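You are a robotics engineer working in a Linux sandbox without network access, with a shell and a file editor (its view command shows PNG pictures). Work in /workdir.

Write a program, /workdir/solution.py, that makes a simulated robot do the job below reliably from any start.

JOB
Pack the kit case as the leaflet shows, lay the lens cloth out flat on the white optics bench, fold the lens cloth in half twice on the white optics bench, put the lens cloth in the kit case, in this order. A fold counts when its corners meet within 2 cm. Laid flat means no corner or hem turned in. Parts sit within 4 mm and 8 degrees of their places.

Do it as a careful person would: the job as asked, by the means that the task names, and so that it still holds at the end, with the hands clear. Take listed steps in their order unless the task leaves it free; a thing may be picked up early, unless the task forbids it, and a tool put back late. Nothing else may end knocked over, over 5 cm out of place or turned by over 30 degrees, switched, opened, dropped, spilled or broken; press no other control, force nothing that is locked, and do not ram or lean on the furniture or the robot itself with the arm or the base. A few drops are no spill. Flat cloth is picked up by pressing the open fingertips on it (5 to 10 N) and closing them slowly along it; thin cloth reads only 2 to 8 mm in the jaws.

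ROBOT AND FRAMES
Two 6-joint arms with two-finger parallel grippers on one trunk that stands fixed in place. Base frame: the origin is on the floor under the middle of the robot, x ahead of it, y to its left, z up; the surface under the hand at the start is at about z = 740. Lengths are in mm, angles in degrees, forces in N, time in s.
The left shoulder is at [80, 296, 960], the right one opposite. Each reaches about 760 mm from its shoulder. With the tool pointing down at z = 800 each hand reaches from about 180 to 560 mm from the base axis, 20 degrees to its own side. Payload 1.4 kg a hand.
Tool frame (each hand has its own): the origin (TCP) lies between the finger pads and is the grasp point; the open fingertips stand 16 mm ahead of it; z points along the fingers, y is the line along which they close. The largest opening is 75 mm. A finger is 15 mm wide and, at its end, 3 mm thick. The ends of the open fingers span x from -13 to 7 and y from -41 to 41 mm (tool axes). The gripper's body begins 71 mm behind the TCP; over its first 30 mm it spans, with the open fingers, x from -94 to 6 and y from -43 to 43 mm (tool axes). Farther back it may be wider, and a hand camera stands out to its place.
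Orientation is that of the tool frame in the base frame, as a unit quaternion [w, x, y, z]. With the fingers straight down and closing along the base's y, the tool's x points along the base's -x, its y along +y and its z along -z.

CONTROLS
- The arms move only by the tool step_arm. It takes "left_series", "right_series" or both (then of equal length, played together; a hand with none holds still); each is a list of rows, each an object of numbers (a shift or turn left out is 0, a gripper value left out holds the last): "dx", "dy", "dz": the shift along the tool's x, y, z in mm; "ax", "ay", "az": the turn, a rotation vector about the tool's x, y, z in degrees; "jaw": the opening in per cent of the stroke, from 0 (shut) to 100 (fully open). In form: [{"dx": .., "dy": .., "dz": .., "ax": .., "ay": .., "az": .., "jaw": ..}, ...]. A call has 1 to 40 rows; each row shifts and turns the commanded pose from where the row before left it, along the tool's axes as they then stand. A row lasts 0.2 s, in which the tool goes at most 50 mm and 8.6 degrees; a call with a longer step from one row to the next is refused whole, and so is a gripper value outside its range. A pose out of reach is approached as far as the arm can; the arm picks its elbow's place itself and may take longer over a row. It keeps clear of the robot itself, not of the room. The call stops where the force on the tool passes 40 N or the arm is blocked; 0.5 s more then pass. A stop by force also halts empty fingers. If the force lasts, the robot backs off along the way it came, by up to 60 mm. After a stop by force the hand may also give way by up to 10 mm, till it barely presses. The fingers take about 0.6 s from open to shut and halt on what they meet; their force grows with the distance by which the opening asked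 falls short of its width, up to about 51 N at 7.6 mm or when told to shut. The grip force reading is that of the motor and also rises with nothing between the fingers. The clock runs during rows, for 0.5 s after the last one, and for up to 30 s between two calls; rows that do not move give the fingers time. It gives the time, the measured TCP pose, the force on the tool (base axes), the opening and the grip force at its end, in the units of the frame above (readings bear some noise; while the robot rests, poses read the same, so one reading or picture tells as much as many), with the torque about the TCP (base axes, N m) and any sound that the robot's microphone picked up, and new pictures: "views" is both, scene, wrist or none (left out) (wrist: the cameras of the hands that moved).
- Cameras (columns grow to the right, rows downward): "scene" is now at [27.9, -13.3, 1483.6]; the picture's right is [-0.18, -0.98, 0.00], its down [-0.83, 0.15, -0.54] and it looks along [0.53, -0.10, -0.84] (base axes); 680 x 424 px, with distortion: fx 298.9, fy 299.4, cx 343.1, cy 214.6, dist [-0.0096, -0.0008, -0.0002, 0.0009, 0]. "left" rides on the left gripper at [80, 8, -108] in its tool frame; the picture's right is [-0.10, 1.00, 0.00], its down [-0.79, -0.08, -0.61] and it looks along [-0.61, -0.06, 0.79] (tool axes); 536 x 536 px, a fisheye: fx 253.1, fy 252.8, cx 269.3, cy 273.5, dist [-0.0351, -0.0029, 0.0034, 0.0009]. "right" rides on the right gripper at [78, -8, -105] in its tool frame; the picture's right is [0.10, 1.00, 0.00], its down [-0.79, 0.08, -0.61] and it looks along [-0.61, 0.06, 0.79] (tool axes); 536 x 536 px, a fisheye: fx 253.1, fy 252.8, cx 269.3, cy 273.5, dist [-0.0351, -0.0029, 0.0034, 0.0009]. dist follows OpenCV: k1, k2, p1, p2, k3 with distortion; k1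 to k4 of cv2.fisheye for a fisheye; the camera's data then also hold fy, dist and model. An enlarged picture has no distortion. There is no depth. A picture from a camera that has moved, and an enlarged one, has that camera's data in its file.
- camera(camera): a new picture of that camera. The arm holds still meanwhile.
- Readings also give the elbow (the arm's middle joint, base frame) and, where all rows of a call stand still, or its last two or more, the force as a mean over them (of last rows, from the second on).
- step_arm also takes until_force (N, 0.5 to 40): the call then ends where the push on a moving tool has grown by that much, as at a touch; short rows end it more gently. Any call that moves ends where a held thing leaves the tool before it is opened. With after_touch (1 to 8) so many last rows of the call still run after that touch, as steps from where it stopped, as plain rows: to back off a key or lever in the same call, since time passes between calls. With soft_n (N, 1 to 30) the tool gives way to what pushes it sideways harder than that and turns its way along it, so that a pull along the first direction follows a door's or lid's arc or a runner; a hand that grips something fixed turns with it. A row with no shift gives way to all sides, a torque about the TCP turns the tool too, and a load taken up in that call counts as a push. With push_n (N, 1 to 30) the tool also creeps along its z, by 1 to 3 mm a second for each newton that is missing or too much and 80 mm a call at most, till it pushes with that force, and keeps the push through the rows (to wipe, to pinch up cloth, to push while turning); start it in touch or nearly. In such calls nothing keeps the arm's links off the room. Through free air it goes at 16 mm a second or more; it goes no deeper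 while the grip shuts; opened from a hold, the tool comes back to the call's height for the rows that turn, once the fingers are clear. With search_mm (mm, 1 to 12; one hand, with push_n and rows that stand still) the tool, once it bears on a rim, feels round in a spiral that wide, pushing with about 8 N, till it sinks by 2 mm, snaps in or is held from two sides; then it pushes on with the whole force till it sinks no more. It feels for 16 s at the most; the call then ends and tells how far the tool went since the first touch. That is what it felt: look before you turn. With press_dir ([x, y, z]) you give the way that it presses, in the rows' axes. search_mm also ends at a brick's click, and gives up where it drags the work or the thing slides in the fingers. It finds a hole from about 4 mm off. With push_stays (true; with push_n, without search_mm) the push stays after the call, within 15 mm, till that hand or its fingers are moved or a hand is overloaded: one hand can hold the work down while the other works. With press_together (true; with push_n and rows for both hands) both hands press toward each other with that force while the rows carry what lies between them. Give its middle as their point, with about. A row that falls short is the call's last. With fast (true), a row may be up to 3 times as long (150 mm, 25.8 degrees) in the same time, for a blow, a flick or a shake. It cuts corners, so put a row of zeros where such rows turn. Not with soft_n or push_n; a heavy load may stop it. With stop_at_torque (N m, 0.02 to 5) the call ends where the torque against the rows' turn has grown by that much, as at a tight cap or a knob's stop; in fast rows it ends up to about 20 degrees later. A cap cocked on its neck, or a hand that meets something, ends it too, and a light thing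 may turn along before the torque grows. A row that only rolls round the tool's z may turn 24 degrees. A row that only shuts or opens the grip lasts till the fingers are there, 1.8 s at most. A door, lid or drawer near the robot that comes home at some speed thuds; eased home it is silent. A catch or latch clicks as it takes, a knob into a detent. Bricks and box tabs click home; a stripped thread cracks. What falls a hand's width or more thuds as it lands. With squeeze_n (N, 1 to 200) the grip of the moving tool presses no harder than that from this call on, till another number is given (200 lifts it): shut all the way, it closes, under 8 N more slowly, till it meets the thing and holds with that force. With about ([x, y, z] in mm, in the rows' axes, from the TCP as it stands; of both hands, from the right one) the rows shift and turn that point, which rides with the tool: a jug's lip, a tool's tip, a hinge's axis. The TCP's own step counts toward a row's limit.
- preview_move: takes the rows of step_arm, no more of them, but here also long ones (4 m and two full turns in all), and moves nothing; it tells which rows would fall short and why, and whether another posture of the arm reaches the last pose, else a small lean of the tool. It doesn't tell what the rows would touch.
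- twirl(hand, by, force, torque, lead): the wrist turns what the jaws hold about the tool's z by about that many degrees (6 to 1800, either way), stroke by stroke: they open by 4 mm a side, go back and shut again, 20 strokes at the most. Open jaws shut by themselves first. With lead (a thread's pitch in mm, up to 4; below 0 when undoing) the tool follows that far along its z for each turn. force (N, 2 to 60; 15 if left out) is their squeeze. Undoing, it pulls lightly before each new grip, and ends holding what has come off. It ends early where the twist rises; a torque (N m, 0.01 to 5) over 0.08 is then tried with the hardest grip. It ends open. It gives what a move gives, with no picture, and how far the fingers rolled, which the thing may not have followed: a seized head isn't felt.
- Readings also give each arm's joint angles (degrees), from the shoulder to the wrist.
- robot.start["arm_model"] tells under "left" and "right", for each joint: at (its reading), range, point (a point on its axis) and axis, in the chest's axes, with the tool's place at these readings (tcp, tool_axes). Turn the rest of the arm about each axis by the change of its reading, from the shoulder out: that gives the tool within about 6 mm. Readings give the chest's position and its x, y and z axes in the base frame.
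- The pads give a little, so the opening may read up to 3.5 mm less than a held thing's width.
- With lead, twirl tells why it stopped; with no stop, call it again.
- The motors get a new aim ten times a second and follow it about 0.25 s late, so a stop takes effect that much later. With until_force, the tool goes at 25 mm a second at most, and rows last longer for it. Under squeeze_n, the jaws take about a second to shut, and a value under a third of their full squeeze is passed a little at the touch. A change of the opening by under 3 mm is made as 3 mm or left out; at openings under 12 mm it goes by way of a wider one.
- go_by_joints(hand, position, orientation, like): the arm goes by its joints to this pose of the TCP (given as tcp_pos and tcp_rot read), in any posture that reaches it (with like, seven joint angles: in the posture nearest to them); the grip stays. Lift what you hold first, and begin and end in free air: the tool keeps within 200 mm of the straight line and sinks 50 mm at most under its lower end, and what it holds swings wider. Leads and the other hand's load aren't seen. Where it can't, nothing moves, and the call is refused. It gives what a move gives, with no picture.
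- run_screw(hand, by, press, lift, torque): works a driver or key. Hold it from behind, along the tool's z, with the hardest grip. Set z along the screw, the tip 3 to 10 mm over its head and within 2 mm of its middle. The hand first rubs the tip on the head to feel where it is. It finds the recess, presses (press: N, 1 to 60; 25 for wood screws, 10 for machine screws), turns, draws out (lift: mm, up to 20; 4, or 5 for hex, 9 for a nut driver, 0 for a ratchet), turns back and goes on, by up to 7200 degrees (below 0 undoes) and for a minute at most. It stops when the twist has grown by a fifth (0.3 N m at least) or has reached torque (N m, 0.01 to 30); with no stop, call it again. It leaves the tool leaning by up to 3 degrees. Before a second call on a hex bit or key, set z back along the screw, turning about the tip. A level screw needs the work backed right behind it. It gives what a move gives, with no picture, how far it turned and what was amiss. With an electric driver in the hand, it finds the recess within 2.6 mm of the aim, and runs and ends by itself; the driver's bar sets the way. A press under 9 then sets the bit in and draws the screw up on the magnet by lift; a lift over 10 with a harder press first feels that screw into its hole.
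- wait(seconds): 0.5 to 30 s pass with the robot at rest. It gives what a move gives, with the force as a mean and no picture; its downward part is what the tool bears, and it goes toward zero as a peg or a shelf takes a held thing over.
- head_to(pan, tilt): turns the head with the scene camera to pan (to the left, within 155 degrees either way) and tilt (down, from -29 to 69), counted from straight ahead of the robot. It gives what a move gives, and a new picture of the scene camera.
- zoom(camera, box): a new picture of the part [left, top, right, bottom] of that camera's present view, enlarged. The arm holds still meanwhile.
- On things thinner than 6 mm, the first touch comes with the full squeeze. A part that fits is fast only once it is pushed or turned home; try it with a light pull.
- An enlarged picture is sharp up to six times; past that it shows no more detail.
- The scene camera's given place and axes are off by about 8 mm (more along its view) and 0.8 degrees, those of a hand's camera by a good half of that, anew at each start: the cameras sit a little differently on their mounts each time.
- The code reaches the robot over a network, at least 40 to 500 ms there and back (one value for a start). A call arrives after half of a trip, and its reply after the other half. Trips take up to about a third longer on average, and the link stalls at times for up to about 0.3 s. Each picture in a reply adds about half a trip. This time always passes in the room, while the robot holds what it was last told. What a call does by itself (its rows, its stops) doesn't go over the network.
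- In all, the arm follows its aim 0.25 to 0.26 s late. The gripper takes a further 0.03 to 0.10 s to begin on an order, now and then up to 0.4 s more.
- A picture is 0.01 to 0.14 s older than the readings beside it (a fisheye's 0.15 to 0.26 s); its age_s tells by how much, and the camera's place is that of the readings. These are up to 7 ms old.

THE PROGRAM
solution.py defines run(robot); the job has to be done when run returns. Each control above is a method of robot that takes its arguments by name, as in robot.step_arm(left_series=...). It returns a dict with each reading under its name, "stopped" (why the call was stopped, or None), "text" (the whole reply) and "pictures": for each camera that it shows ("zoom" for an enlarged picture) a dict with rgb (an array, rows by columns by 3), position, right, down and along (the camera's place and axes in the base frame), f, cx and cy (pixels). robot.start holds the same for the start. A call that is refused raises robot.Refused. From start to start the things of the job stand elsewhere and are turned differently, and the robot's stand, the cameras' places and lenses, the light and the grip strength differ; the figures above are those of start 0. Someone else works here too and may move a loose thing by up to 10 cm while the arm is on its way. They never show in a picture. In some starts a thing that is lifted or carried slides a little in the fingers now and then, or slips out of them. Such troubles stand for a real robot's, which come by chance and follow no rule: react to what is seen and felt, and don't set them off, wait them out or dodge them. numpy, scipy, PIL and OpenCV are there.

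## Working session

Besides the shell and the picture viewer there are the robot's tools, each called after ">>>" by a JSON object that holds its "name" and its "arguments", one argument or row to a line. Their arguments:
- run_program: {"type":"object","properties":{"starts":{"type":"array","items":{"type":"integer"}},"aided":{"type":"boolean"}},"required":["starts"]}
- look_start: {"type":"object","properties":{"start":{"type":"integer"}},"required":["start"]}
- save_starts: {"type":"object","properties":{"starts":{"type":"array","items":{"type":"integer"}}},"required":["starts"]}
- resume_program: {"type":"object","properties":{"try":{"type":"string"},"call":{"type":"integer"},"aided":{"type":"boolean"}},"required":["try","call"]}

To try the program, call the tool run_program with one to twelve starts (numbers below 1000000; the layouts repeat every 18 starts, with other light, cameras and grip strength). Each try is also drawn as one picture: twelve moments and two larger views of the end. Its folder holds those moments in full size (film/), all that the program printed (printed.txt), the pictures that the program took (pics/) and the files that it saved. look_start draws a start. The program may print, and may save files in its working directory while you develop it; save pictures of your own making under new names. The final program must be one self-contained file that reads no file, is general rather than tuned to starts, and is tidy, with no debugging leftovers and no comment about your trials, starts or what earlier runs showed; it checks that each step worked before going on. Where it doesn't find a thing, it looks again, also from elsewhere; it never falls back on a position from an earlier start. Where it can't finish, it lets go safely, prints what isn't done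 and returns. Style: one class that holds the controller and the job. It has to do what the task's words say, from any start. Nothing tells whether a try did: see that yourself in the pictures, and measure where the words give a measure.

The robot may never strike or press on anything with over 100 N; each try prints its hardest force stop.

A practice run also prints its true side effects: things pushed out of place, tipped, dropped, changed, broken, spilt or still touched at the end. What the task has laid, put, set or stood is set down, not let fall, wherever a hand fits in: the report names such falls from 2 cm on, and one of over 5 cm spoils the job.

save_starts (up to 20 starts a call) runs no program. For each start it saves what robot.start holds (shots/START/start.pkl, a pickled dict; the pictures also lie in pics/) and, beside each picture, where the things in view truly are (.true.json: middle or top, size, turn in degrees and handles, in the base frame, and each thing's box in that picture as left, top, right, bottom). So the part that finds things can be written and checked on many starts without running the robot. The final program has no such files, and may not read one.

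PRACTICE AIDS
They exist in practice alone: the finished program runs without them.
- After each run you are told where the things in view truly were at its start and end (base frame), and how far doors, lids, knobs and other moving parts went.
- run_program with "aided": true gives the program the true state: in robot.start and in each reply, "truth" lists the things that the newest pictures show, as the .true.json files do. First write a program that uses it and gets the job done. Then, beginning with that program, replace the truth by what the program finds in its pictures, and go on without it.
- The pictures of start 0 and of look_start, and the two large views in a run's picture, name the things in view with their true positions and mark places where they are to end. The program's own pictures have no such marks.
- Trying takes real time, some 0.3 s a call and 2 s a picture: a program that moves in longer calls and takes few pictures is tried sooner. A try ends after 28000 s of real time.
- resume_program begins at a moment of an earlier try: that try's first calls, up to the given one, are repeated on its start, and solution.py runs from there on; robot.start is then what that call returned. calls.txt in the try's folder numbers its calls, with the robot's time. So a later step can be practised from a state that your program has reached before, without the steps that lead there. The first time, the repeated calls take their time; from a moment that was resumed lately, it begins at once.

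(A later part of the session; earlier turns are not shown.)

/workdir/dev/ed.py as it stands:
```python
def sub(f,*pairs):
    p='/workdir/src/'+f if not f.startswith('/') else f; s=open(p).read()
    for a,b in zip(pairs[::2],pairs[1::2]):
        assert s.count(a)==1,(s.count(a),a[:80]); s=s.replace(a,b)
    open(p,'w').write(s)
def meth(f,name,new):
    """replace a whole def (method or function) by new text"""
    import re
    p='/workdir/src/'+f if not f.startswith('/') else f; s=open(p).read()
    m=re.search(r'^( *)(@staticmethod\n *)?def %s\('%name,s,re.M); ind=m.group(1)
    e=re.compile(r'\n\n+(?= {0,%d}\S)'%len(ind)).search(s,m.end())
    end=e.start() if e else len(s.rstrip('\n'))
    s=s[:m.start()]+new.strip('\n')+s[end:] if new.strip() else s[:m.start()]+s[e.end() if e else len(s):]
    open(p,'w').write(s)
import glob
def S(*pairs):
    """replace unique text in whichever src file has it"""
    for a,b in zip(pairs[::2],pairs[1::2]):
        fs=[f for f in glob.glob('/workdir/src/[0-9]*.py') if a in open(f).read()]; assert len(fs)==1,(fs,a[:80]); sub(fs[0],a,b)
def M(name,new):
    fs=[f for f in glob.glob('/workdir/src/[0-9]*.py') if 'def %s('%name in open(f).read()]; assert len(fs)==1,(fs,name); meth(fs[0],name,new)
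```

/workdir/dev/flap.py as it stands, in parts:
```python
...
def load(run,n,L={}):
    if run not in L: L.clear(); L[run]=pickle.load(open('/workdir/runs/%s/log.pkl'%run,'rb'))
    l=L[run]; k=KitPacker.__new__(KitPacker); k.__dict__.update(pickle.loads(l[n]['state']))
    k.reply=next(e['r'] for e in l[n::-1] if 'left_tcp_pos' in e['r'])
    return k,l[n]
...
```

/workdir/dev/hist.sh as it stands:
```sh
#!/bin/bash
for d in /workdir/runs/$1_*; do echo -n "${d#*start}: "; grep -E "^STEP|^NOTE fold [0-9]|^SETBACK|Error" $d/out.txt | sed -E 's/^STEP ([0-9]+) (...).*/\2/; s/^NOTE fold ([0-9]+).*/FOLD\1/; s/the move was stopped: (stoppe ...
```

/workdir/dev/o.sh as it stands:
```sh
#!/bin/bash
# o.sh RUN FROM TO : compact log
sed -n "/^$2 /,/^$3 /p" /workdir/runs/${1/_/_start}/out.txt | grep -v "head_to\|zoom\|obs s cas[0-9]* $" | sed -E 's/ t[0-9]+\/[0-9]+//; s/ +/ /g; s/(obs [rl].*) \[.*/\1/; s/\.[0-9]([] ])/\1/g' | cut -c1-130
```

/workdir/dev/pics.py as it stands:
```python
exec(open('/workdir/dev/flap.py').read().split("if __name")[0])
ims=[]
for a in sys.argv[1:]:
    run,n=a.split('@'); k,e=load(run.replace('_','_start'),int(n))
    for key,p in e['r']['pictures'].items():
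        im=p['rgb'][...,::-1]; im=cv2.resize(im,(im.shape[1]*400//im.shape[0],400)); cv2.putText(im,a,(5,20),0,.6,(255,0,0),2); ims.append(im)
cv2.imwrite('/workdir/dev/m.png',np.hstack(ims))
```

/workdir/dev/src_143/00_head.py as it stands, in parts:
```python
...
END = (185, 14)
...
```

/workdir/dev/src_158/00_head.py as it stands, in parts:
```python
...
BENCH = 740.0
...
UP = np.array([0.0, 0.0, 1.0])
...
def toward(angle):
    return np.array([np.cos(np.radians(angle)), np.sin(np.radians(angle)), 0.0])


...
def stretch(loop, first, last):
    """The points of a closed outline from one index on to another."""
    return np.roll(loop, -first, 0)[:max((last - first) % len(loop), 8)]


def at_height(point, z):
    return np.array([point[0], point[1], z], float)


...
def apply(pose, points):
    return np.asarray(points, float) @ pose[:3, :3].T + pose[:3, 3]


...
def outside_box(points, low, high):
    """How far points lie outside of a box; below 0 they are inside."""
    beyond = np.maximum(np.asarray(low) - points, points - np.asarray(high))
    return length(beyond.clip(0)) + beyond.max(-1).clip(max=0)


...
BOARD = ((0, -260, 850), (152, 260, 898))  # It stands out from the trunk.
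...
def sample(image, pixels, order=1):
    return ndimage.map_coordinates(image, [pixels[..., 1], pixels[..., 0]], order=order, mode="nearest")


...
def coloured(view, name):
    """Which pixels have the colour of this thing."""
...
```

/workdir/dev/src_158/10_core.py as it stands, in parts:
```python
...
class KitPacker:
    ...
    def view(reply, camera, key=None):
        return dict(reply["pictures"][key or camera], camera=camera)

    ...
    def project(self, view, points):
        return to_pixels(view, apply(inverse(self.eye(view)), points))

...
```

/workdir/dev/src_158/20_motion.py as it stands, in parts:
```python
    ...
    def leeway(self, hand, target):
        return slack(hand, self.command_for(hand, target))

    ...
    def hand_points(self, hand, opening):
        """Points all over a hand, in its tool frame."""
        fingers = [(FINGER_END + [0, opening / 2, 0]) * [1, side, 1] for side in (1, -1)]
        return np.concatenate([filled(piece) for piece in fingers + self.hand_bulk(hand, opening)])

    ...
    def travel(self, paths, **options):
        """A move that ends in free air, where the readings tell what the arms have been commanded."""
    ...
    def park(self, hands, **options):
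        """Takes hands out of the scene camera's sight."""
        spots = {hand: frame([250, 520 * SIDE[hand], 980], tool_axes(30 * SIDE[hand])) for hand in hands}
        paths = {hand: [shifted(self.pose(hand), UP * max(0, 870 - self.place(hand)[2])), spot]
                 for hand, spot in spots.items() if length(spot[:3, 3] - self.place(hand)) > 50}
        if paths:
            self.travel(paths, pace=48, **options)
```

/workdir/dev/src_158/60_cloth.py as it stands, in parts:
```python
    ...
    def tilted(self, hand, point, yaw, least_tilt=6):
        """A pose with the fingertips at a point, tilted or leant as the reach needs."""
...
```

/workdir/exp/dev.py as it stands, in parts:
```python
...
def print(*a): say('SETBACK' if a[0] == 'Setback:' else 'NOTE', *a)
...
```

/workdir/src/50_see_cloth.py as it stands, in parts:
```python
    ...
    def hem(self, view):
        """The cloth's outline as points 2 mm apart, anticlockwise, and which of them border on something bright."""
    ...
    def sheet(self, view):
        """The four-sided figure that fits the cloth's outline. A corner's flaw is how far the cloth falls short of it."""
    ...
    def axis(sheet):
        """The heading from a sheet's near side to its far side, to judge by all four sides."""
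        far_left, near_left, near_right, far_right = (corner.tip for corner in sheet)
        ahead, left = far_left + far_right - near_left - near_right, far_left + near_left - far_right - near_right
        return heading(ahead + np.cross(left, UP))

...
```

>>> {"name": "run_program", "arguments": {
  "starts": [138,139,140,141,142,143,144,145,146,147,148,154],
  "aided": true
}}

```text
start 138: the program ran to its end; ended at 1008 s after 420 calls; force stops 0; side effects: none; picture: runs/159_start138/film.png
truly, at the start (base frame, mm): vision camera middle [489.0, -26.0, 765.0], turned -128.0 degrees; camera lens middle [555.0, -95.0, 765.0], turned 78.0 degrees; dust cap middle [390.0, -163.0, 748.0], turned 20.0 degrees; lens cap middle [545.0, -181.0, 748.0], turned -34.0 degrees; lens cloth middle [534.0, 214.0, 762.0], its own corners [[513.0, 278.0, 741.0], [562.0, 211.0, 741.0], [588.0, 81.0, 741.0], [501.0, 222.0, 774.0]], 21% lying open; white optics bench top [605.0, -30.0, 740.0], turned -90.0 degrees; kit case top [460.0, -355.0, 744.0], turned -90.0 degrees; kit case middle [498.0, -355.0, 757.0], turned -90.0 degrees
truly, at the end (base frame, mm): vision camera middle [606.0, -302.0, 769.0], turned -180.0 degrees; camera lens middle [606.0, -409.0, 769.0], turned 48.0 degrees; dust cap middle [606.0, -302.0, 798.0], turned 5.0 degrees; lens cap middle [606.0, -409.0, 796.0], turned -64.0 degrees; lens cloth middle [539.0, 32.0, 746.0], its own corners [[380.0, -72.0, 741.0], [477.0, 132.0, 741.0], [617.0, 69.0, 741.0], [627.0, -117.0, 742.0]], 73% lying open; white optics bench top [605.0, -30.0, 740.0], turned -90.0 degrees; kit case top [460.0, -355.0, 744.0], turned -90.0 degrees; kit case middle [498.0, -355.0, 757.0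], turned -90.0 degrees

start 139: the program ran to its end; ended at 930 s after 420 calls; force stops 0; side effects: lens cloth is still touched; picture: runs/159_start139/film.png
truly, at the start (base frame, mm): vision camera middle [451.0, -237.0, 765.0], turned -73.0 degrees; camera lens middle [380.0, -245.0, 765.0], turned -162.0 degrees; dust cap middle [465.0, -158.0, 748.0], turned 168.0 degrees; lens cap middle [382.0, -180.0, 748.0], turned 158.0 degrees; lens cloth middle [371.0, 186.0, 755.0], its own corners [[370.0, 250.0, 741.0], [405.0, 178.0, 741.0], [428.0, 51.0, 741.0], [263.0, 132.0, 741.0]], 29% lying open; white optics bench top [505.0, -80.0, 740.0], turned -90.0 degrees; kit case top [360.0, -405.0, 744.0], turned -90.0 degrees; kit case middle [398.0, -405.0, 757.0], turned -90.0 degrees; leaflet middle [673.0, -49.0, 873.0], turned -85.0 degrees
truly, at the end (base frame, mm): lens cloth middle [397.0, 12.0, 742.0], its own corners [[260.0, -132.0, 746.0], [249.0, 152.0, 749.0], [542.0, 163.0, 741.0], [546.0, -133.0, 741.0]], 100% lying open; white optics bench top [505.0, -80.0, 740.0], turned -90.0 degrees; kit case top [360.0, -405.0, 744.0], turned -90.0 degrees; kit case middle [398.0, -405.0, 757.0], turned -90.0 degrees; leaflet middle [673.0, -49.0, 873.0], turned -85.0 degrees; bearing cap middle [440.0, 825.0, 748.0], turned -98.0 degrees; thumb nut middle [520.0, 765.0, 749.0], turned -90.0 degrees

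start 140: the program ran to its end; ended at 1056 s after 420 calls; force stops 0; side effects: lens cloth is still touched; picture: runs/159_start140/film.png
truly, at the start (base frame, mm): vision camera middle [523.0, -86.0, 765.0], turned 155.0 degrees; camera lens middle [534.0, -165.0, 765.0], turned -27.0 degrees; dust cap middle [274.0, -60.0, 748.0], turned -130.0 degrees; lens cap middle [441.0, -71.0, 748.0], turned 48.0 degrees; lens cloth middle [413.0, 240.0, 760.0], its own corners [[402.0, 304.0, 741.0], [445.0, 234.0, 741.0], [469.0, 115.0, 741.0], [396.0, 145.0, 755.0]], 21% lying open; white optics bench top [505.0, -30.0, 740.0], turned -90.0 degrees; kit case top [360.0, -355.0, 744.0], turned -90.0 degrees; kit case middle [398.0, -355.0, 757.0], turned -90.0 degrees; leaflet middle [685.0, -63.0, 873.0], turned -90.0 degrees
truly, at the end (base frame, mm): dust cap middle [506.0, -302.0, 798.0], turned -172.0 degrees; lens cloth middle [405.0, 24.0, 743.0], its own corners [[547.0, 169.0, 742.0], [543.0, -117.0, 741.0], [283.0, -123.0, 741.0], [276.0, 157.0, 756.0]], 92% lying open; white optics bench top [505.0, -30.0, 740.0], turned -90.0 degrees; kit case top [360.0, -355.0, 744.0], turned -90.0 degrees; kit case middle [398.0, -355.0, 757.0], turned -90.0 degrees; leaflet middle [685.0, -63.0, 873.0], turned -90.0 degrees

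start 141: the program ran to its end; ended at 922 s after 420 calls; force stops 0; side effects: lens cloth is still touched; picture: runs/159_start141/film.png
truly, at the start (base frame, mm): vision camera middle [571.0, -283.0, 765.0], turned 108.0 degrees; camera lens middle [369.0, -237.0, 765.0], turned -18.0 degrees; dust cap middle [468.0, -131.0, 748.0], turned -14.0 degrees; lens cap middle [463.0, -246.0, 748.0], turned 96.0 degrees; lens cloth middle [450.0, 203.0, 761.0], its own corners [[442.0, 260.0, 741.0], [477.0, 194.0, 741.0], [499.0, 76.0, 741.0], [413.0, 171.0, 755.0]], 19% lying open; white optics bench top [505.0, -130.0, 740.0], turned -90.0 degrees; kit case top [360.0, -455.0, 744.0], turned -90.0 degrees; kit case middle [398.0, -455.0, 757.0], turned -90.0 degrees; leaflet middle [707.0, -148.0, 873.0], turned -90.0 degrees
truly, at the end (base frame, mm): camera lens middle [505.0, -509.0, 769.0], turned -63.0 degrees; dust cap middle [506.0, -401.0, 798.0], turned -60.0 degrees; lens cap middle [505.0, -509.0, 796.0], turned 51.0 degrees; lens cloth middle [392.0, 77.0, 759.0], its own corners [[390.0, -91.0, 746.0], [362.0, -17.0, 749.0], [328.0, 219.0, 802.0], [348.0, 61.0, 741.0]], 32% lying open; white optics bench top [505.0, -130.0, 740.0], turned -90.0 degrees; leaflet middle [707.0, -148.0, 873.0], turned -90.0 degrees; kit case middle [398.0, -455.0, 757.0], turned -90.0 degrees

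start 142: the program ran to its end; ended at 1076 s after 420 calls; force stops 0; side effects: lens cloth is still touched; picture: runs/159_start142/film.png
truly, at the start (base frame, mm): vision camera middle [501.0, -34.0, 765.0], turned 82.0 degrees; camera lens middle [541.0, 19.0, 765.0], turned -179.0 degrees; dust cap middle [417.0, -28.0, 748.0], turned -109.0 degrees; lens cap middle [355.0, -81.0, 748.0], turned 161.0 degrees; lens cloth middle [556.0, 366.0, 761.0], its own corners [[543.0, 429.0, 741.0], [580.0, 357.0, 741.0], [588.0, 234.0, 741.0], [608.0, 293.0, 762.0]], 20% lying open; white optics bench top [605.0, 70.0, 740.0], turned -90.0 degrees; kit case top [460.0, -255.0, 744.0], turned -90.0 degrees; leaflet middle [706.0, 94.0, 873.0], turned -87.0 degrees; kit case middle [498.0, -255.0, 757.0], turned -90.0 degrees
truly, at the end (base frame, mm): vision camera middle [606.0, -202.0, 769.0], turned 89.0 degrees; camera lens middle [605.0, -309.0, 769.0], turned 151.0 degrees; dust cap middle [606.0, -202.0, 798.0], turned -125.0 degrees; lens cap middle [605.0, -309.0, 796.0], turned 131.0 degrees; lens cloth middle [525.0, 148.0, 751.0], its own corners [[603.0, -40.0, 745.0], [364.0, 106.0, 748.0], [534.0, 252.0, 741.0], [584.0, 158.0, 745.0]], 58% lying open; white optics bench top [605.0, 70.0, 740.0], turned -90.0 degrees; kit case top [460.0, -255.0, 744.0], turned -90.0 degrees; leaflet middle [706.0, 94.0, 873.0], turned -87.0 degrees; kit case middle [498.0, -255.0, 757.0], turned -90.0 degrees

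start 143: the program ran to its end; ended at 983 s after 420 calls; force stops 0; side effects: lens cloth is still touched; picture: runs/159_start143/film.png
truly, at the start (base frame, mm): vision camera middle [545.0, -197.0, 765.0], turned 39.0 degrees; camera lens middle [503.0, -135.0, 765.0], turned 13.0 degrees; dust cap middle [436.0, -202.0, 748.0], turned 13.0 degrees; lens cap middle [320.0, -110.0, 748.0], turned 53.0 degrees; lens cloth middle [442.0, 260.0, 759.0], its own corners [[397.0, 316.0, 741.0], [458.0, 250.0, 741.0], [526.0, 161.0, 741.0], [479.0, 295.0, 741.0]], 22% lying open; white optics bench top [555.0, -80.0, 740.0], turned -90.0 degrees; kit case top [410.0, -405.0, 744.0], turned -90.0 degrees; kit case middle [448.0, -405.0, 757.0], turned -90.0 degrees
truly, at the end (base frame, mm): vision camera middle [555.0, -352.0, 769.0], turned 0.0 degrees; dust cap middle [555.0, -352.0, 798.0], turned -2.0 degrees; lens cap middle [556.0, -459.0, 796.0], turned 8.0 degrees; lens cloth middle [212.0, 27.0, 821.0], its own corners [[213.0, 184.0, 690.0], [235.0, -90.0, 672.0], [194.0, -121.0, 953.0], [204.0, 150.0, 952.0]], 8% lying open; white optics bench top [555.0, -80.0, 740.0], turned -90.0 degrees

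start 144: the program ran to its end; ended at 397 s after 184 calls; force stops 0; side effects: vision case tipped; vision case is still touched; lens cloth is still touched; picture: runs/159_start144/film.png
truly, at the start (base frame, mm): vision camera middle [560.0, 79.0, 765.0], turned -160.0 degrees; camera lens middle [351.0, 141.0, 765.0], turned 131.0 degrees; dust cap middle [464.0, 131.0, 748.0], turned 33.0 degrees; lens cap middle [443.0, -41.0, 748.0], turned -111.0 degrees; lens cloth middle [498.0, 399.0, 759.0], its own corners [[455.0, 454.0, 741.0], [518.0, 403.0, 741.0], [588.0, 308.0, 741.0], [580.0, 405.0, 742.0]], 20% lying open; white optics bench top [555.0, 120.0, 740.0], turned -90.0 degrees; kit case top [410.0, -205.0, 744.0], turned -90.0 degrees; kit case middle [448.0, -205.0, 757.0], turned -90.0 degrees; leaflet middle [717.0, 151.0, 873.0], turned -95.0 degrees
truly, at the end (base frame, mm): vision camera middle [536.0, 329.0, 905.0], turned -161.0 degrees; camera lens middle [541.0, 251.0, 832.0], turned 75.0 degrees; dust cap middle [548.0, 311.0, 925.0], turned 19.0 degrees; lens cap middle [552.0, 234.0, 850.0], turned -152.0 degrees; lens cloth middle [406.0, 353.0, 798.0], its own corners [[359.0, 326.0, 980.0], [366.0, 341.0, 741.0], [436.0, 352.0, 741.0], [442.0, 355.0, 746.0]], 16% lying open; white optics bench top [555.0, 120.0, 740.0], turned -90.0 degrees; kit case top [394.0, 260.0, 892.0], turned -86.0 degrees; kit case middle [434.0, 264.0, 891.0], turned -86.0 degrees; leaflet middle [717.0, 151.0, 873.0], turned -95.0 degrees

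start 145: the program ran to its end; ended at 912 s after 420 calls; force stops 0; side effects: lens cloth on the floor; picture: runs/159_start145/film.png
truly, at the start (base frame, mm): vision camera middle [482.0, -136.0, 765.0], turned 140.0 degrees; camera lens middle [545.0, -20.0, 765.0], turned -37.0 degrees; dust cap middle [380.0, -102.0, 748.0], turned 70.0 degrees; lens cap middle [686.0, -204.0, 748.0], turned 78.0 degrees; lens cloth middle [482.0, 329.0, 760.0], its own corners [[452.0, 390.0, 741.0], [506.0, 338.0, 747.0], [555.0, 216.0, 741.0], [546.0, 269.0, 744.0]], 21% lying open; white optics bench top [605.0, -30.0, 740.0], turned -90.0 degrees; kit case top [460.0, -355.0, 744.0], turned -90.0 degrees; kit case middle [498.0, -355.0, 757.0], turned -90.0 degrees; leaflet middle [737.0, 77.0, 873.0], turned -85.0 degrees
truly, at the end (base frame, mm): vision camera middle [606.0, -303.0, 769.0], turned 90.0 degrees; camera lens middle [606.0, -410.0, 769.0], turned -83.0 degrees; dust cap middle [606.0, -303.0, 798.0], turned 40.0 degrees; lens cap middle [606.0, -410.0, 796.0], turned 63.0 degrees; lens cloth middle [363.0, -426.0, 9.0], its own corners [[235.0, -363.0, 8.0], [396.0, -247.0, 8.0], [477.0, -488.0, 1.0], [311.0, -573.0, 12.0]], 57% lying open; white optics bench top [605.0, -30.0, 740.0], turned -90.0 degrees; kit case top [460.0, -355.0, 744.0], turned -90.0 degrees; kit case middle [498.0, -355.0, 757.0], turned -90.0 degrees

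start 146: the program ran to its end; ended at 1060 s after 420 calls; force stops 0; side effects: lens cloth is still touched; picture: runs/159_start146/film.png
truly, at the start (base frame, mm): vision camera middle [576.0, -184.0, 765.0], turned -124.0 degrees; camera lens middle [466.0, -75.0, 765.0], turned 121.0 degrees; dust cap middle [387.0, -229.0, 748.0], turned 40.0 degrees; lens cap middle [566.0, -73.0, 748.0], turned -89.0 degrees; lens cloth middle [431.0, 240.0, 763.0], its own corners [[408.0, 292.0, 741.0], [462.0, 242.0, 741.0], [488.0, 109.0, 741.0], [409.0, 245.0, 786.0]], 20% lying open; white optics bench top [555.0, -80.0, 740.0], turned -90.0 degrees; kit case top [410.0, -405.0, 744.0], turned -90.0 degrees; kit case middle [448.0, -405.0, 757.0], turned -90.0 degrees; leaflet middle [758.0, -183.0, 873.0], turned -89.0 degrees
truly, at the end (base frame, mm): vision camera middle [556.0, -352.0, 769.0], turned 180.0 degrees; camera lens middle [556.0, -458.0, 769.0], turned 75.0 degrees; dust cap middle [556.0, -352.0, 798.0], turned 24.0 degrees; lens cap middle [556.0, -458.0, 796.0], turned -135.0 degrees; lens cloth middle [431.0, 30.0, 742.0], its own corners [[293.0, -123.0, 742.0], [283.0, 170.0, 744.0], [527.0, 178.0, 757.0], [531.0, -94.0, 744.0]], 89% lying open; white optics bench top [555.0, -80.0, 740.0], turned -90.0 degrees; kit case top [410.0, -405.0, 744.0], turned -90.0 degrees; kit case middle [448.0, -405.0, 757.0], turned -90.0 degrees

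start 147: the program ran to its end; ended at 1118 s after 420 calls; force stops 0; side effects: none; picture: runs/159_start147/film.png
truly, at the start (base frame, mm): vision camera middle [490.0, -162.0, 765.0], turned -165.0 degrees; camera lens middle [558.0, -208.0, 765.0], turned -121.0 degrees; dust cap middle [407.0, -228.0, 748.0], turned -48.0 degrees; lens cap middle [318.0, -38.0, 748.0], turned -152.0 degrees; lens cloth middle [425.0, 165.0, 761.0], its own corners [[428.0, 253.0, 741.0], [430.0, 167.0, 741.0], [432.0, 23.0, 741.0], [465.0, 186.0, 772.0]], 20% lying open; white optics bench top [555.0, -80.0, 740.0], turned -90.0 degrees; kit case top [410.0, -405.0, 744.0], turned -90.0 degrees; kit case middle [448.0, -405.0, 757.0], turned -90.0 degrees; leaflet middle [721.0, -88.0, 873.0], turned -94.0 degrees
truly, at the end (base frame, mm): vision camera middle [556.0, -351.0, 769.0], turned -180.0 degrees; camera lens middle [556.0, -459.0, 769.0], turned -150.0 degrees; dust cap middle [556.0, -351.0, 798.0], turned -60.0 degrees; lens cap middle [556.0, -459.0, 796.0], turned 151.0 degrees; lens cloth middle [492.0, 25.0, 745.0], its own corners [[386.0, -131.0, 752.0], [379.0, 161.0, 753.0], [526.0, 183.0, 760.0], [493.0, -79.0, 742.0]], 66% lying open; white optics bench top [555.0, -80.0, 740.0], turned -90.0 degrees; kit case top [410.0, -405.0, 744.0], turned -90.0 degrees; kit case middle [448.0, -405.0, 757.0], turned -90.0 degrees; small carriage middle [395.0, 860.0, 767.0], turned -98.0 degrees

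start 148: the program ran to its end; ended at 929 s after 420 calls; force stops 0; side effects: lens cloth is still touched; picture: runs/159_start148/film.png
truly, at the start (base frame, mm): vision camera middle [477.0, -101.0, 765.0], turned 147.0 degrees; camera lens middle [536.0, 35.0, 765.0], turned -97.0 degrees; dust cap middle [482.0, 60.0, 748.0], turned -76.0 degrees; lens cap middle [574.0, -24.0, 748.0], turned 88.0 degrees; lens cloth middle [486.0, 295.0, 760.0], its own corners [[434.0, 344.0, 741.0], [494.0, 303.0, 741.0], [594.0, 205.0, 741.0], [458.0, 271.0, 774.0]], 19% lying open; white optics bench top [555.0, 70.0, 740.0], turned -90.0 degrees; kit case top [410.0, -255.0, 744.0], turned -90.0 degrees; kit case middle [448.0, -255.0, 757.0], turned -90.0 degrees
truly, at the end (base frame, mm): vision camera middle [556.0, -202.0, 769.0], turned 90.0 degrees; camera lens middle [555.0, -309.0, 769.0], turned -141.0 degrees; dust cap middle [556.0, -202.0, 798.0], turned -106.0 degrees; lens cap middle [555.0, -309.0, 796.0], turned 58.0 degrees; lens cloth middle [351.0, 39.0, 916.0], its own corners [[342.0, -110.0, 779.0], [333.0, -84.0, 1054.0], [353.0, 190.0, 1048.0], [364.0, 180.0, 766.0]], 5% lying open; white optics bench top [555.0, 70.0, 740.0], turned -90.0 degrees; kit case top [410.0, -255.0, 744.0], turned -90.0 degrees; kit case middle [448.0, -255.0, 757.0], turned -90.0 degrees

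start 154: the program ran to its end; ended at 1029 s after 420 calls; force stops 0; side effects: none; picture: runs/159_start154/film.png
truly, at the start (base frame, mm): vision camera middle [395.0, 115.0, 765.0], turned 153.0 degrees; camera lens middle [563.0, 64.0, 765.0], turned 145.0 degrees; dust cap middle [386.0, -39.0, 748.0], turned 63.0 degrees; lens cap middle [534.0, 147.0, 748.0], turned 178.0 degrees; lens cloth middle [489.0, 440.0, 756.0], its own corners [[441.0, 500.0, 741.0], [512.0, 438.0, 741.0], [606.0, 343.0, 741.0], [467.0, 455.0, 776.0]], 21% lying open; white optics bench top [555.0, 120.0, 740.0], turned -90.0 degrees; kit case top [410.0, -205.0, 744.0], turned -90.0 degrees; kit case middle [448.0, -205.0, 757.0], turned -90.0 degrees
truly, at the end (base frame, mm): vision camera middle [556.0, -152.0, 769.0], turned 90.0 degrees; camera lens middle [558.0, -259.0, 769.0], turned 116.0 degrees; dust cap middle [556.0, -152.0, 798.0], turned 32.0 degrees; lens cap middle [558.0, -259.0, 797.0], turned 134.0 degrees; lens cloth middle [416.0, 101.0, 743.0], its own corners [[565.0, -42.0, 741.0], [277.0, -36.0, 741.0], [265.0, 244.0, 741.0], [552.0, 205.0, 741.0]], 96% lying open; white optics bench top [555.0, 120.0, 740.0], turned -90.0 degrees; kit case top [410.0, -205.0, 744.0], turned -90.0 degrees
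```

```bash
cd /workdir; dev/hist.sh 159 | cut -c1-200; grep CURLS runs/159_*/out.txt | sed 's/runs.159_start//; s/.out.txt:CURLS//'; cat > dev/res.sh <<'E'
for r in runs/$1_start*; do echo -n "${r##*start} "; grep "NOTE fold [0-9]" $r/out.txt | tail -1 | cut -d' ' -f5- | tr -d '\n.'; grep "^FOLD1" $r/out.txt | tail -1 | cut -d' ' -f4- | sed 's/hem.*//' | tr -d '\n.'; echo -n "#"; tac $r/out.txt | awk '/^TURN/{exit} /^FOLD /{l=$0} END{print l}' | cut -d'|' -f2- | tr -d '\n'; echo -n " #"; grep "^FOLD " $r/out.txt | tail -1 | cut -d'|' -f2- | tr -d '\n'; echo; done | sed 's/  */ /g; s/ |//g; s/pair [0-9]* //g'
E
bash dev/res.sh 159
```

```text
138: [the camera is not where it was] spr spr [a hand was stopped on its way down to the clo] spr spr spr spr unc spr spr spr spr spr spr     if len(s.log) > n: raise SystemError('enough') SystemError
139: spr spr unc spr spr [a hand was stopped on its way down to the clo] spr [a hand was stopped on its way down to the clo] spr spr spr spr unc spr spr [a hand was stopped on its way down to the clo]
140: spr spr spr spr spr spr [a hand was stopped on its way down to the clo] spr [a hand was stopped on its way down to the clo] spr spr [(left hand): the held thing left the tool; th] spr spr spr [a 
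141: [the camera is not where it was] spr spr unc spr spr spr spr spr spr spr spr unc spr spr spr spr spr     if len(s.log) > n: raise SystemError('enough') SystemError: enough 
142: spr spr spr spr unc spr unc spr spr unc spr spr spr unc spr unc spr spr     if len(s.log) > n: raise SystemError('enough') SystemError: enough 
143: spr spr spr spr spr spr spr unc spr spr spr unc spr spr spr spr     if len(s.log) > n: raise SystemError('enough') SystemError: enough 
144: spr spr [(right hand): the arm was blocked; the comman] [(right hand): the arm was blocked; the comman] [(right hand): the arm was blocked; the comman] [(right hand): the arm was blocked; the com
145: [the lens is not where it was] spr spr unc spr spr unc spr spr spr spr [the fingers did not get hold of the cloth] spr spr spr [the fingers did not get hold of the cloth] spr [a hand cannot get a
146: spr spr [(left hand): the held thing left the tool; th] spr spr spr spr spr spr [the cloth slipped out of the fingers] spr spr spr spr spr spr spr spr     if len(s.log) > n: raise SystemError('en
147: spr spr spr spr spr spr spr spr spr spr spr unc spr spr unc spr spr     if len(s.log) > n: raise SystemError('enough') SystemError: enough 
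148: [the lens is not where it was] spr spr spr spr spr spr [(left hand): the held thing left the tool; th] spr spr unc spr spr unc spr unc spr spr     if len(s.log) > n: raise SystemError('enough') S
154: spr spr spr spr spr spr spr spr spr spr spr spr spr unc spr spr spr     if len(s.log) > n: raise SystemError('enough') SystemError: enough 
138 302 [ 48.  -22.1] [12.  0.] lays 5
138 321 [ 38.1 -22.7] [5. 0.] lays 6
138 340 [ 40.4 -18.6] [10.  0.] lays 7
138 358 [ 43.5 -20.2] [13.  0.] lays 8
138 377 [ 43.5 -21.1] [9. 0.] lays 9
138 395 [ 42.1 -19.2] [12.  0.] lays 10
139 166 [ 31.3 -15.7] [0. 2.] lays 2
139 288 [ 35.  -18.7] [3. 5.] lays 6
139 315 [ 26.9 -13.9] [0. 4.] lays 7
139 333 [ 60.6 -22.6] [20.  0.] lays 8
139 347 [ 61.1 -23.2] [20.  0.] lays 8
139 361 [ 60.1 -22.6] [20.  0.] lays 8
139 375 [ 61.4 -23.9] [20.  0.] lays 8
140 146 [ 35.9 -19.1] [11.  0.] lays 2
140 164 [ 42.3 -25. ] [8. 1.] lays 3
140 315 [ 32.4 -23.4] [0. 0.] lays 8
140 329 [ 37.4 -28.6] [0. 0.] lays 8
140 343 [ 34.5 -24.5] [0. 0.] lays 8
140 357 [ 31.9 -24.6] [0. 0.] lays 8
140 371 [ 34.3 -27.1] [0. 0.] lays 8
140 385 [ 33.9 -24.7] [0. 0.] lays 8
140 414 [ 29.6 -17.4] [1. 0.] lays 9
141 161 [ 28.4 -13.8] [ 0. 10.] lays 2
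141 180 [ 41.5 -18.8] [9. 5.] lays 3
141 199 [ 51.2 -15.4] [19.  4.] lays 4
141 217 [ 48.7 -19.9] [13. 13.] lays 5
141 236 [ 48.8 -13.4] [19.  8.] lays 6
141 255 [ 44.9 -17.7] [11. 14.] lays 7
141 332 [ 29.8 -13.1] [0. 4.] lays 10
141 351 [ 38.9 -16.6] [ 9. 18.] lays 11
141 370 [ 29.9 -12.9] [0. 5.] lays 12
141 389 [ 38.5 -17.2] [ 9. 18.] lays 13
142 177 [ 35.9 -12.2] [11.  9.] lays 3
142 204 [ 33.5 -19.8] [8. 7.] lays 4
142 230 [ 39.9 -11.2] [19. 10.] lays 5
142 249 [ 44.1 -21.5] [21. 17.] lays 6
142 275 [ 41.4 -11.1] [19.  8.] lays 7
142 294 [ 38.9 -23.6] [14.  9.] lays 8
142 379 [24.2 -8.7] [5. 8.] lays 11
142 398 [ 26.  -12.3] [ 0. 10.] lays 12
143 157 [39.8 -1.1] [18.  0.] lays 2
143 176 [ 33.9 -14.5] [5. 1.] lays 3
143 194 [ 44.5 -13.1] [19.  0.] lays 4
143 213 [ 30.1 -16.9] [2. 0.] lays 5
143 257 [ 31.3 -15.2] [4. 1.] lays 7
143 314 [ 41.  -15.2] [2. 0.] lays 9
143 341 [ 41.8 -16. ] [7. 9.] lays 10
143 367 [ 37.2 -20.1] [ 6. 13.] lays 11
143 392 [ 47.4 -14.1] [18.  7.] lays 12
143 410 [ 32.3 -19.9] [ 0. 19.] lays 13
145 172 [ 31.9 -18.9] [0. 1.] lays 2
145 190 [ 37.8 -19.4] [0. 3.] lays 3
145 217 [ 31.4 -18.7] [0. 0.] lays 4
145 235 [ 37.8 -19. ] [ 0. 13.] lays 5
145 253 [ 31.  -18.7] [0. 0.] lays 6
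145 271 [ 40.1 -18.8] [0. 6.] lays 7
145 296 [ 38.1 -18. ] [0. 6.] lays 7
145 314 [ 33.  -21.3] [0. 0.] lays 8
146 130 [ 35.6 -15.2] [4. 6.] lays 1
146 232 [ 33.  -15.5] [0. 0.] lays 4
146 250 [ 34.1 -13.4] [7. 3.] lays 5
146 269 [ 32.4 -17.6] [ 0. 19.] lays 6
146 331 [ 32.5 -14.5] [5. 5.] lays 8
146 399 [ 27.1 -12.9] [0. 6.] lays 12
147 158 [ 28.2 -11.3] [0. 8.] lays 2
147 176 [ 37.3 -17.9] [7. 1.] lays 3
147 194 [ 31.3 -14.3] [0. 1.] lays 4
147 229 [ 29.1 -15.3] [0. 0.] lays 6
147 306 [ 29.5 -16.3] [0. 0.] lays 10
147 332 [ 33.  -18.5] [ 2. 20.] lays 11
147 350 [ 29.2 -14.8] [0. 0.] lays 12
147 376 [ 35.3 -20.9] [ 3. 19.] lays 13
147 394 [ 30.5 -14.4] [0. 0.] lays 14
148 364 [ 47.2 -25.1] [1. 0.] lays 9
148 391 [ 42.4 -20.8] [ 6. 11.] lays 10
148 410 [ 37.2 -24.2] [0. 0.] lays 11
154 251 [ 47.  -22.3] [13. 11.] lays 7
154 269 [ 37.4 -16.5] [0. 0.] lays 8
154 387 [ 26.7 -13.7] [1. 0.] lays 13
154 405 [ 35.9 -23.3] [ 3. 22.] lays 14
138 # #
139 # #
140 # #
141 # #
142 # #
143 # #
144 # #
145 # #
146 # #
147 # #
148 # #
154 # #
```

```bash
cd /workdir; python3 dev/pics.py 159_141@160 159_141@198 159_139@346
```

```text
(no output)
```

View /workdir/dev/m.png

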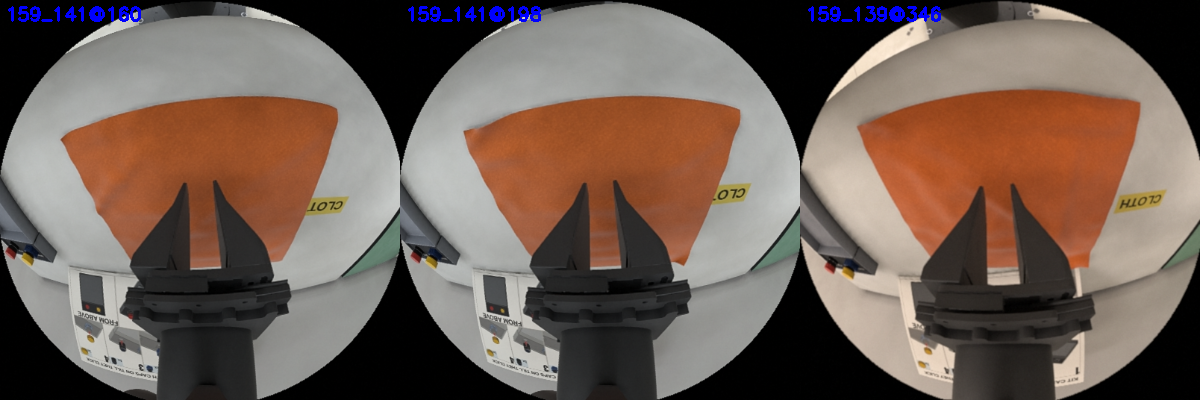

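```bash
cd /workdir; cat > /tmp/e.py <<'E'
exec(open('/workdir/dev/ed.py').read())
M('far_curls','''
    def far_curls(self, view, sheet):
        """How high the far left and right corner stand up. The scene camera cannot tell, so a hand looks from low down."""
        points, ahead = self.hem(view)[0], self.axis(sheet)
        far_hem = stretch(points, *(np.argmax(points @ toward(corner.out)) for corner in (sheet.far_right, sheet.far_left)))
        post = at_height((sheet.near_left.tip + sheet.near_right.tip) / 2 + 110 * toward(ahead), BENCH + 100)
        low_view = self.view(self.travel({"left": [self.tilted("left", post, ahead, 30)]}, jaw=0, views="wrist"), "left")
        levels = np.arange(-25, 40, 0.5)
        cloth = sample(coloured(low_view, "cloth"), self.project(low_view, far_hem[:, None] + levels[:, None] * UP), 0)
        self.park(["left"], jaw=40)
        skyline = np.c_[2 * np.arange(len(cloth)), np.where(cloth, levels, -25).max(1), np.zeros(len(cloth))]
        foot, along = line_through(skyline[15:-15])
        heights = 1.3 * np.cross(along * np.sign(along[0]), skyline - foot)[:, 2]
        return np.array([heights[-8:].max(), heights[:8].max()])
''')
S('(np.array(self.far_curls(view, sheet)) - self.lays > (6, 13)).any()','(self.far_curls(view, sheet) - self.lays > (6, 13)).any()')
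E
python3 /tmp/e.py; cat > dev/t.py <<'E'
exec(open('/workdir/dev/flap.py').read().split("if __name")[0])
out=[];lt=line_through
for run in ('159_start141','159_start143','159_start147','159_start142'):
  for l in open('/workdir/runs/%s/out.txt'%run):
    if not l.startswith('CURLS'): continue
    n=int(l.split()[1]); k,e=load(run,n-2); v=k.view(e['r'],'scene','zoom'); k,e=load(run,n-1); sh=k.sheet(v)
    def tr(p,**o):
        pose=p['left'][-1]; pts=apply(pose,k.hand_points('left',20))
        if len(out)%9==0: print(pose[:3,3],np.degrees(np.arccos(-pose[2,2])).round(),k.leeway('left',pose).round(),outside_box(pts,*BOARD).min().round(),apply(pose,[80,8,-108]))
        return e['r']
    k.travel=tr; k.park=lambda h,**o:0
    def lt2(p):
        q=p[p[:,1]>-8]; return np.array([0,np.median(q[:12,1]) if len(q) else 0,0]),np.array([1.,0,0])
    line_through=lt2; r=k.far_curls(v,sh); line_through=lt
    out.append((int(float(l.split('[')[2].split()[0])),int(round(r[0]))))
print(sorted(out))
E
python3 dev/t.py; dev/o.sh 159_144 150 186 | cut -c1-150
```

```text
[374.  19. 854.] 30.0 39.0 62.0 [250.  24. 907.]
[377.  13. 854.] 30.0 38.0 65.0 [253.  15. 907.]
[380.  37. 854.] 30.0 45.0 69.0 [259.  62. 907.]
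[384.  12. 854.] 30.0 42.0 72.0 [260.  18. 907.]
[414.  24. 854.] 30.0 45.0 100.0 [291.  22. 907.]
[(0, -1), (0, 1), (0, 1), (0, 1), (0, 2), (0, 3), (0, 3), (0, 4), (0, 5), (0, 5), (0, 5), (2, -1), (2, 3), (2, 10), (3, 0), (4, 2), (5, 4), (5, 5), (6, 3), (7, 6), (7, 10), (8, 0), (9, 8), (9, 8), (9, 8), (11, 9), (11, 11), (13, 13), (14, 2), (18, 15), (18, 16), (19, 15), (19, 15), (19, 17), (19, 19), (19, 19), (21, 6)]
150 r [350 310 970] yaw 8 tilt 59 F [-2 1 0] op 3 stopped in row 20 (right hand): the arm was blocked; the com 
SETBACK Setback: the move was stopped: stopped in row 20 (right hand): the arm was blocked; the commanded pose is now the measured
151 l [247 519 979] yaw 30 tilt 6 F [-1 -1 0] op 40 
152 r [333. 299 961] yaw 8 tilt 54 F [ 1 1 -1] op 3 stopped in row 3 (right hand): the arm was blocked; the comm 
SETBACK Setback: the move was stopped: stopped in row 3 (right hand): the arm was blocked; the commanded pose is now the measured 
153 l [247 519 979] yaw 30 tilt 6 F [-1 0 0] op 40 
154 r [332 294 971. ] yaw 7 tilt 53 F [ 4 6 -4] op 3 
155 r [ 359 304 1005] yaw 10 tilt 64 F [ -1 -2 -10] op 4 stopped in row 12 (right hand): the arm was blocked; the com 
SETBACK Setback: the move was stopped: stopped in row 12 (right hand): the arm was blocked; the commanded pose is now the measured
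156 l [247 519 979] yaw 30 tilt 6 F [0 0 0] op 40 
157 r [ 351 297 1016] yaw 8 tilt 60 F [-2 -7 -9] op 4 
158 r [ 365 313 1048] yaw 18 tilt 73 F [-2 -2 -9] op 4 stopped in row 11 (right hand): the arm was blocked; the com 
SETBACK Setback: the move was stopped: stopped in row 11 (right hand): the arm was blocked; the commanded pose is now the measured
159 l [247 519 979] yaw 30 tilt 6 F [ 0 -1 0] op 40 
160 r [334 300 962] yaw 10 tilt 57 F [-2 0 -4] op 3 stopped in row 2 (right hand): the arm was blocked; the comm 
SETBACK Setback: the move was stopped: stopped in row 2 (right hand): the arm was blocked; the commanded pose is now the measured 
161 l [247 519 979] yaw 30 tilt 6 F [0 0 0] op 40 
162 r [318 287 957] yaw 9 tilt 52 F [-1 0 -1] op 3 stopped in row 3 (right hand): the arm was blocked; the comm 
SETBACK Setback: the move was stopped: stopped in row 3 (right hand): the arm was blocked; the commanded pose is now the measured 
163 l [247 519 979] yaw 30 tilt 6 F [0 1 0] op 40 
164 r [320. 282 965] yaw 8 tilt 51 F [-1 -4 -7] op 3 
165 r [357 304 996] yaw 9 tilt 63 F [ 0 0 -9] op 4 stopped in row 12 (right hand): the arm was blocked; the com 
SETBACK Setback: the move was stopped: stopped in row 12 (right hand): the arm was blocked; the commanded pose is now the measured
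166 l [247 519 979] yaw 30 tilt 6 F [ 0 0 -1] op 40 
167 r [331 290 971] yaw 7 tilt 55 F [-1 1 -3] op 3 stopped in row 3 (right hand): the arm was blocked; the comm 
SETBACK Setback: the move was stopped: stopped in row 3 (right hand): the arm was blocked; the commanded pose is now the measured 
168 l [247 519 979] yaw 30 tilt 6 F [0 0 0] op 40 
169 r [326 278 986] yaw 4 tilt 50 F [-1 -2 -9] op 3 
170 r [ 365 313 1027] yaw 15 tilt 70 F [ 0 0 -9] op 4 stopped in row 11 (right hand): the arm was blocked; the com 
SETBACK Setback: the move was stopped: stopped in row 11 (right hand): the arm was blocked; the commanded pose is now the measured
171 l [247 519 979] yaw 30 tilt 6 F [0 0 0] op 40 
172 r [336 299 966] yaw 9 tilt 56 F [ 1 0 -6] op 3 stopped in row 2 (right hand): the arm was blocked; the comm 
SETBACK Setback: the move was stopped: stopped in row 2 (right hand): the arm was blocked; the commanded pose is now the measured 
173 l [247 519 979] yaw 30 tilt 6 F [ 0 -1 0] op 40 
174 r [316 285 960] yaw 8 tilt 51 F [ 0 0 -1] op 3 stopped in row 3 (right hand): the arm was blocked; the comm 
SETBACK Setback: the move was stopped: stopped in row 3 (right hand): the arm was blocked; the commanded pose is now the measured 
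175 l [247 519 979] yaw 30 tilt 6 F [0 0 0] op 40 
176 r [316 280 970. ] yaw 8 tilt 50 F [-1 -3 -7] op 3 
177 r [360. 304 994] yaw 10 tilt 64 F [ 2 2 -10] op 4 stopped in row 12 (right hand): the arm was blocked; the com 
SETBACK Setback: the move was stopped: stopped in row 12 (right hand): the arm was blocked; the commanded pose is now the measured
178 l [247 519 979] yaw 30 tilt 6 F [0 0 0] op 40 
179 r [332 288 971] yaw 6 tilt 53 F [ 0 2 -3] op 3 stopped in row 3 (right hand): the arm was blocked; the comm 
SETBACK Setback: the move was stopped: stopped in row 3 (right hand): the arm was blocked; the commanded pose is now the measured 
180 l [247 519 979] yaw 30 tilt 6 F [0 1 0] op 40 
181 r [317 276 967] yaw 5 tilt 48 F [-1 1 0] op 3 stopped in row 3 (right hand): the arm was blocked (hand on 
SETBACK Setback: the move was stopped: stopped in row 3 (right hand): the arm was blocked (hand on something outside); the command
182 l [247 519 979] yaw 30 tilt 6 F [ 0 0 -1] op 40 
183 r [314 268 977] yaw 4 tilt 46 F [-1 -3 -7] op 3 
184 r [ 362 307 1001] yaw 10 tilt 64 F [ 0 1 -10] op 4 stopped in row 12 (right hand): the arm was blocked; the com 
SETBACK Setback: the move was stopped: stopped in row 12 (right hand): the arm was blocked; the commanded pose is now the measured
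NOTE Not done: spreading, folding and stowing the cloth
```

```bash
cd /workdir; dev/o.sh 159_144 132 149 | cut -c1-130; grep -n "^CLOTH" runs/159_start144/out.txt | cut -c1-100; python3 dev/pics.py $(grep "^CLOTH" runs/159_start144/out.txt | tail -2 | awk '{print "159_144@"$2}'); grep -n "CLOTH\|SETB" runs/159_start145/out.txt | sed -n '14,26p' | cut -c1-150
```

```text
132 r [347 188. 760] yaw -254 tilt 21 F [0 1 1] op 3 squee=200 
NOTE pinch 132 r [347 194 745] yaw 106 tilt 21 op 3.0
133 l [384 395 863] yaw 0 tilt 6 F [0 0 0] op 2 
133 r [345 184 800] yaw -254 tilt 23 F [ 2 3 -1] op 3 
134 l [ 329 217 1066. ] yaw 0 tilt 30 F [ 0 0 -1] op 2 
134 r [ 335 -5 1064] yaw 80 tilt 35 F [ 0 1 -1] op 3 
135 l [ 328 225 1068] yaw -0 tilt 31 F [ 0 -1 0] op 2 
135 r [ 334 -13 1067] yaw 80 tilt 37 F [1 2 0] op 3 
136 l [ 328 230 1067] yaw -1 tilt 30 F [ 0 -2 0] op 2 
136 r [ 335 -18 1067] yaw 81 tilt 37 F [0 2 0] op 3 
137 l [215 226 971] yaw -0 tilt 18 F [ 0 -1 0] op 2 
137 r [220 -7. 974] yaw 80 tilt 14 F [ 0 -1 -1] op 3 
138 l [541 226 799] yaw -0 tilt 7 F [-4 -1 0] op 2 
138 r [538 -12 798] yaw 71 tilt 25 F [3 4 0] op 3 
139 l [541 231 799] yaw 0 tilt 6 F [0 0 0] op 36 
139 r [537 -18 793] yaw 70 tilt 23 F [-2 -1 0] op 36 
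140 l [542 231. 869. ] yaw 0 tilt 7 F [1 0 0] op 36 
140 r [533 -18 859] yaw 70 tilt 25 F [4 2 1] op 36 
141 l [247 518 978] yaw 30 tilt 6 F [-1 -1 -1] op 36 
141 r [ 247 -515 981] yaw -30 tilt 6 F [-1 2 -1] op 36 
CLOTH 143 open 0.53 sides [206 251 234 168] z [12 7 1 3] seen [ 78 351 82 354] 99 [1 3 5 3] x 365..614
NOTE folds None
STEP 143 spread
144 r [ 386 -102 816] yaw -28 tilt 3 F [0 0 1] op 48 
145 r [ 385 -101 783] yaw -28 tilt 3 F [ 0 -1 0] op 48 
146 r [ 387 -100 761] yaw -28 tilt 4 F [0 0 5] op 48 
NOTE land r [0 0 5. ]
147 r [ 386 -100 761. ] yaw -28 tilt 3 F [ 2 -1 10] op 48 
148 r [392 -94 760] yaw -21 tilt 2 F [ 1 -1 1] op 8 squee=200 
NOTE pinch 148 r [393 -95 745] yaw -21 tilt 2 op 8.1
149 r [395 -94 800] yaw -19 tilt 3 F [ 3 0 -4] op 3 
178:CLOTH 117 open 0.20 sides [ 81 118  97 134] z [1 1 1 2] seen [ 73 232  25 229] 38 [ 5 14  1  0] 
193:CLOTH 127 open 0.41 sides [181 242 208 161] z [ 1  6 58 11] x 329..509
221:CLOTH 143 open 0.53 sides [206 251 234 168] z [12  7  1  3] seen [ 78 351  82 354] 99 [1 3 5 3] 
521:CLOTH 294 open 1.00 sides [285 295 293 286] z [8 8 1 7] seen [292 289 288 293] 5 [2 3 6 0] x 305..609
561:CLOTH 312 open 0.99 sides [286 294 294 296] z [1 1 9 1] seen [299 295 295 292] 3 [8 5 2 3] x 318..617
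615:CLOTH 342 open 0.57 sides [198 254 187 223] z [-732 -732 -739 -728] seen [ 26 159  69 144] 12 [1 1 8 8] x 184..251
639:SETBACK Setback: the fingers did not get hold of the cloth
645:CLOTH 365 open 0.57 sides [198 254 187 223] z [-732 -732 -739 -728] seen [ 26 159  69 144] 12 [1 1 7 9] x 184..251
655:SETBACK Setback: a hand cannot get at the cloth
661:CLOTH 376 open 0.57 sides [198 254 187 223] z [-732 -732 -739 -728] seen [ 26 159  69 144] 12 [1 1 7 8] x 184..251
669:SETBACK Setback: a hand was stopped on its way down to the cloth
675:CLOTH 385 open 0.57 sides [198 254 187 223] z [-732 -732 -739 -728] seen [ 26 160  71 143] 11 [2 1 8 8] x 184..251
683:SETBACK Setback: a hand was stopped on its way down to the cloth
689:CLOTH 394 open 0.57 sides [198 254 187 223] z [-732 -732 -739 -728] seen [ 26 159  69 144] 12 [1 1 8 8] x 184..251
699:SETBACK Setback: a hand cannot get at the cloth
705:CLOTH 405 open 0.57 sides [198 254 187 223] z [-732 -732 -739 -728] seen [ 26 160  71 143] 11 [2 1 8 8] x 184..251
```

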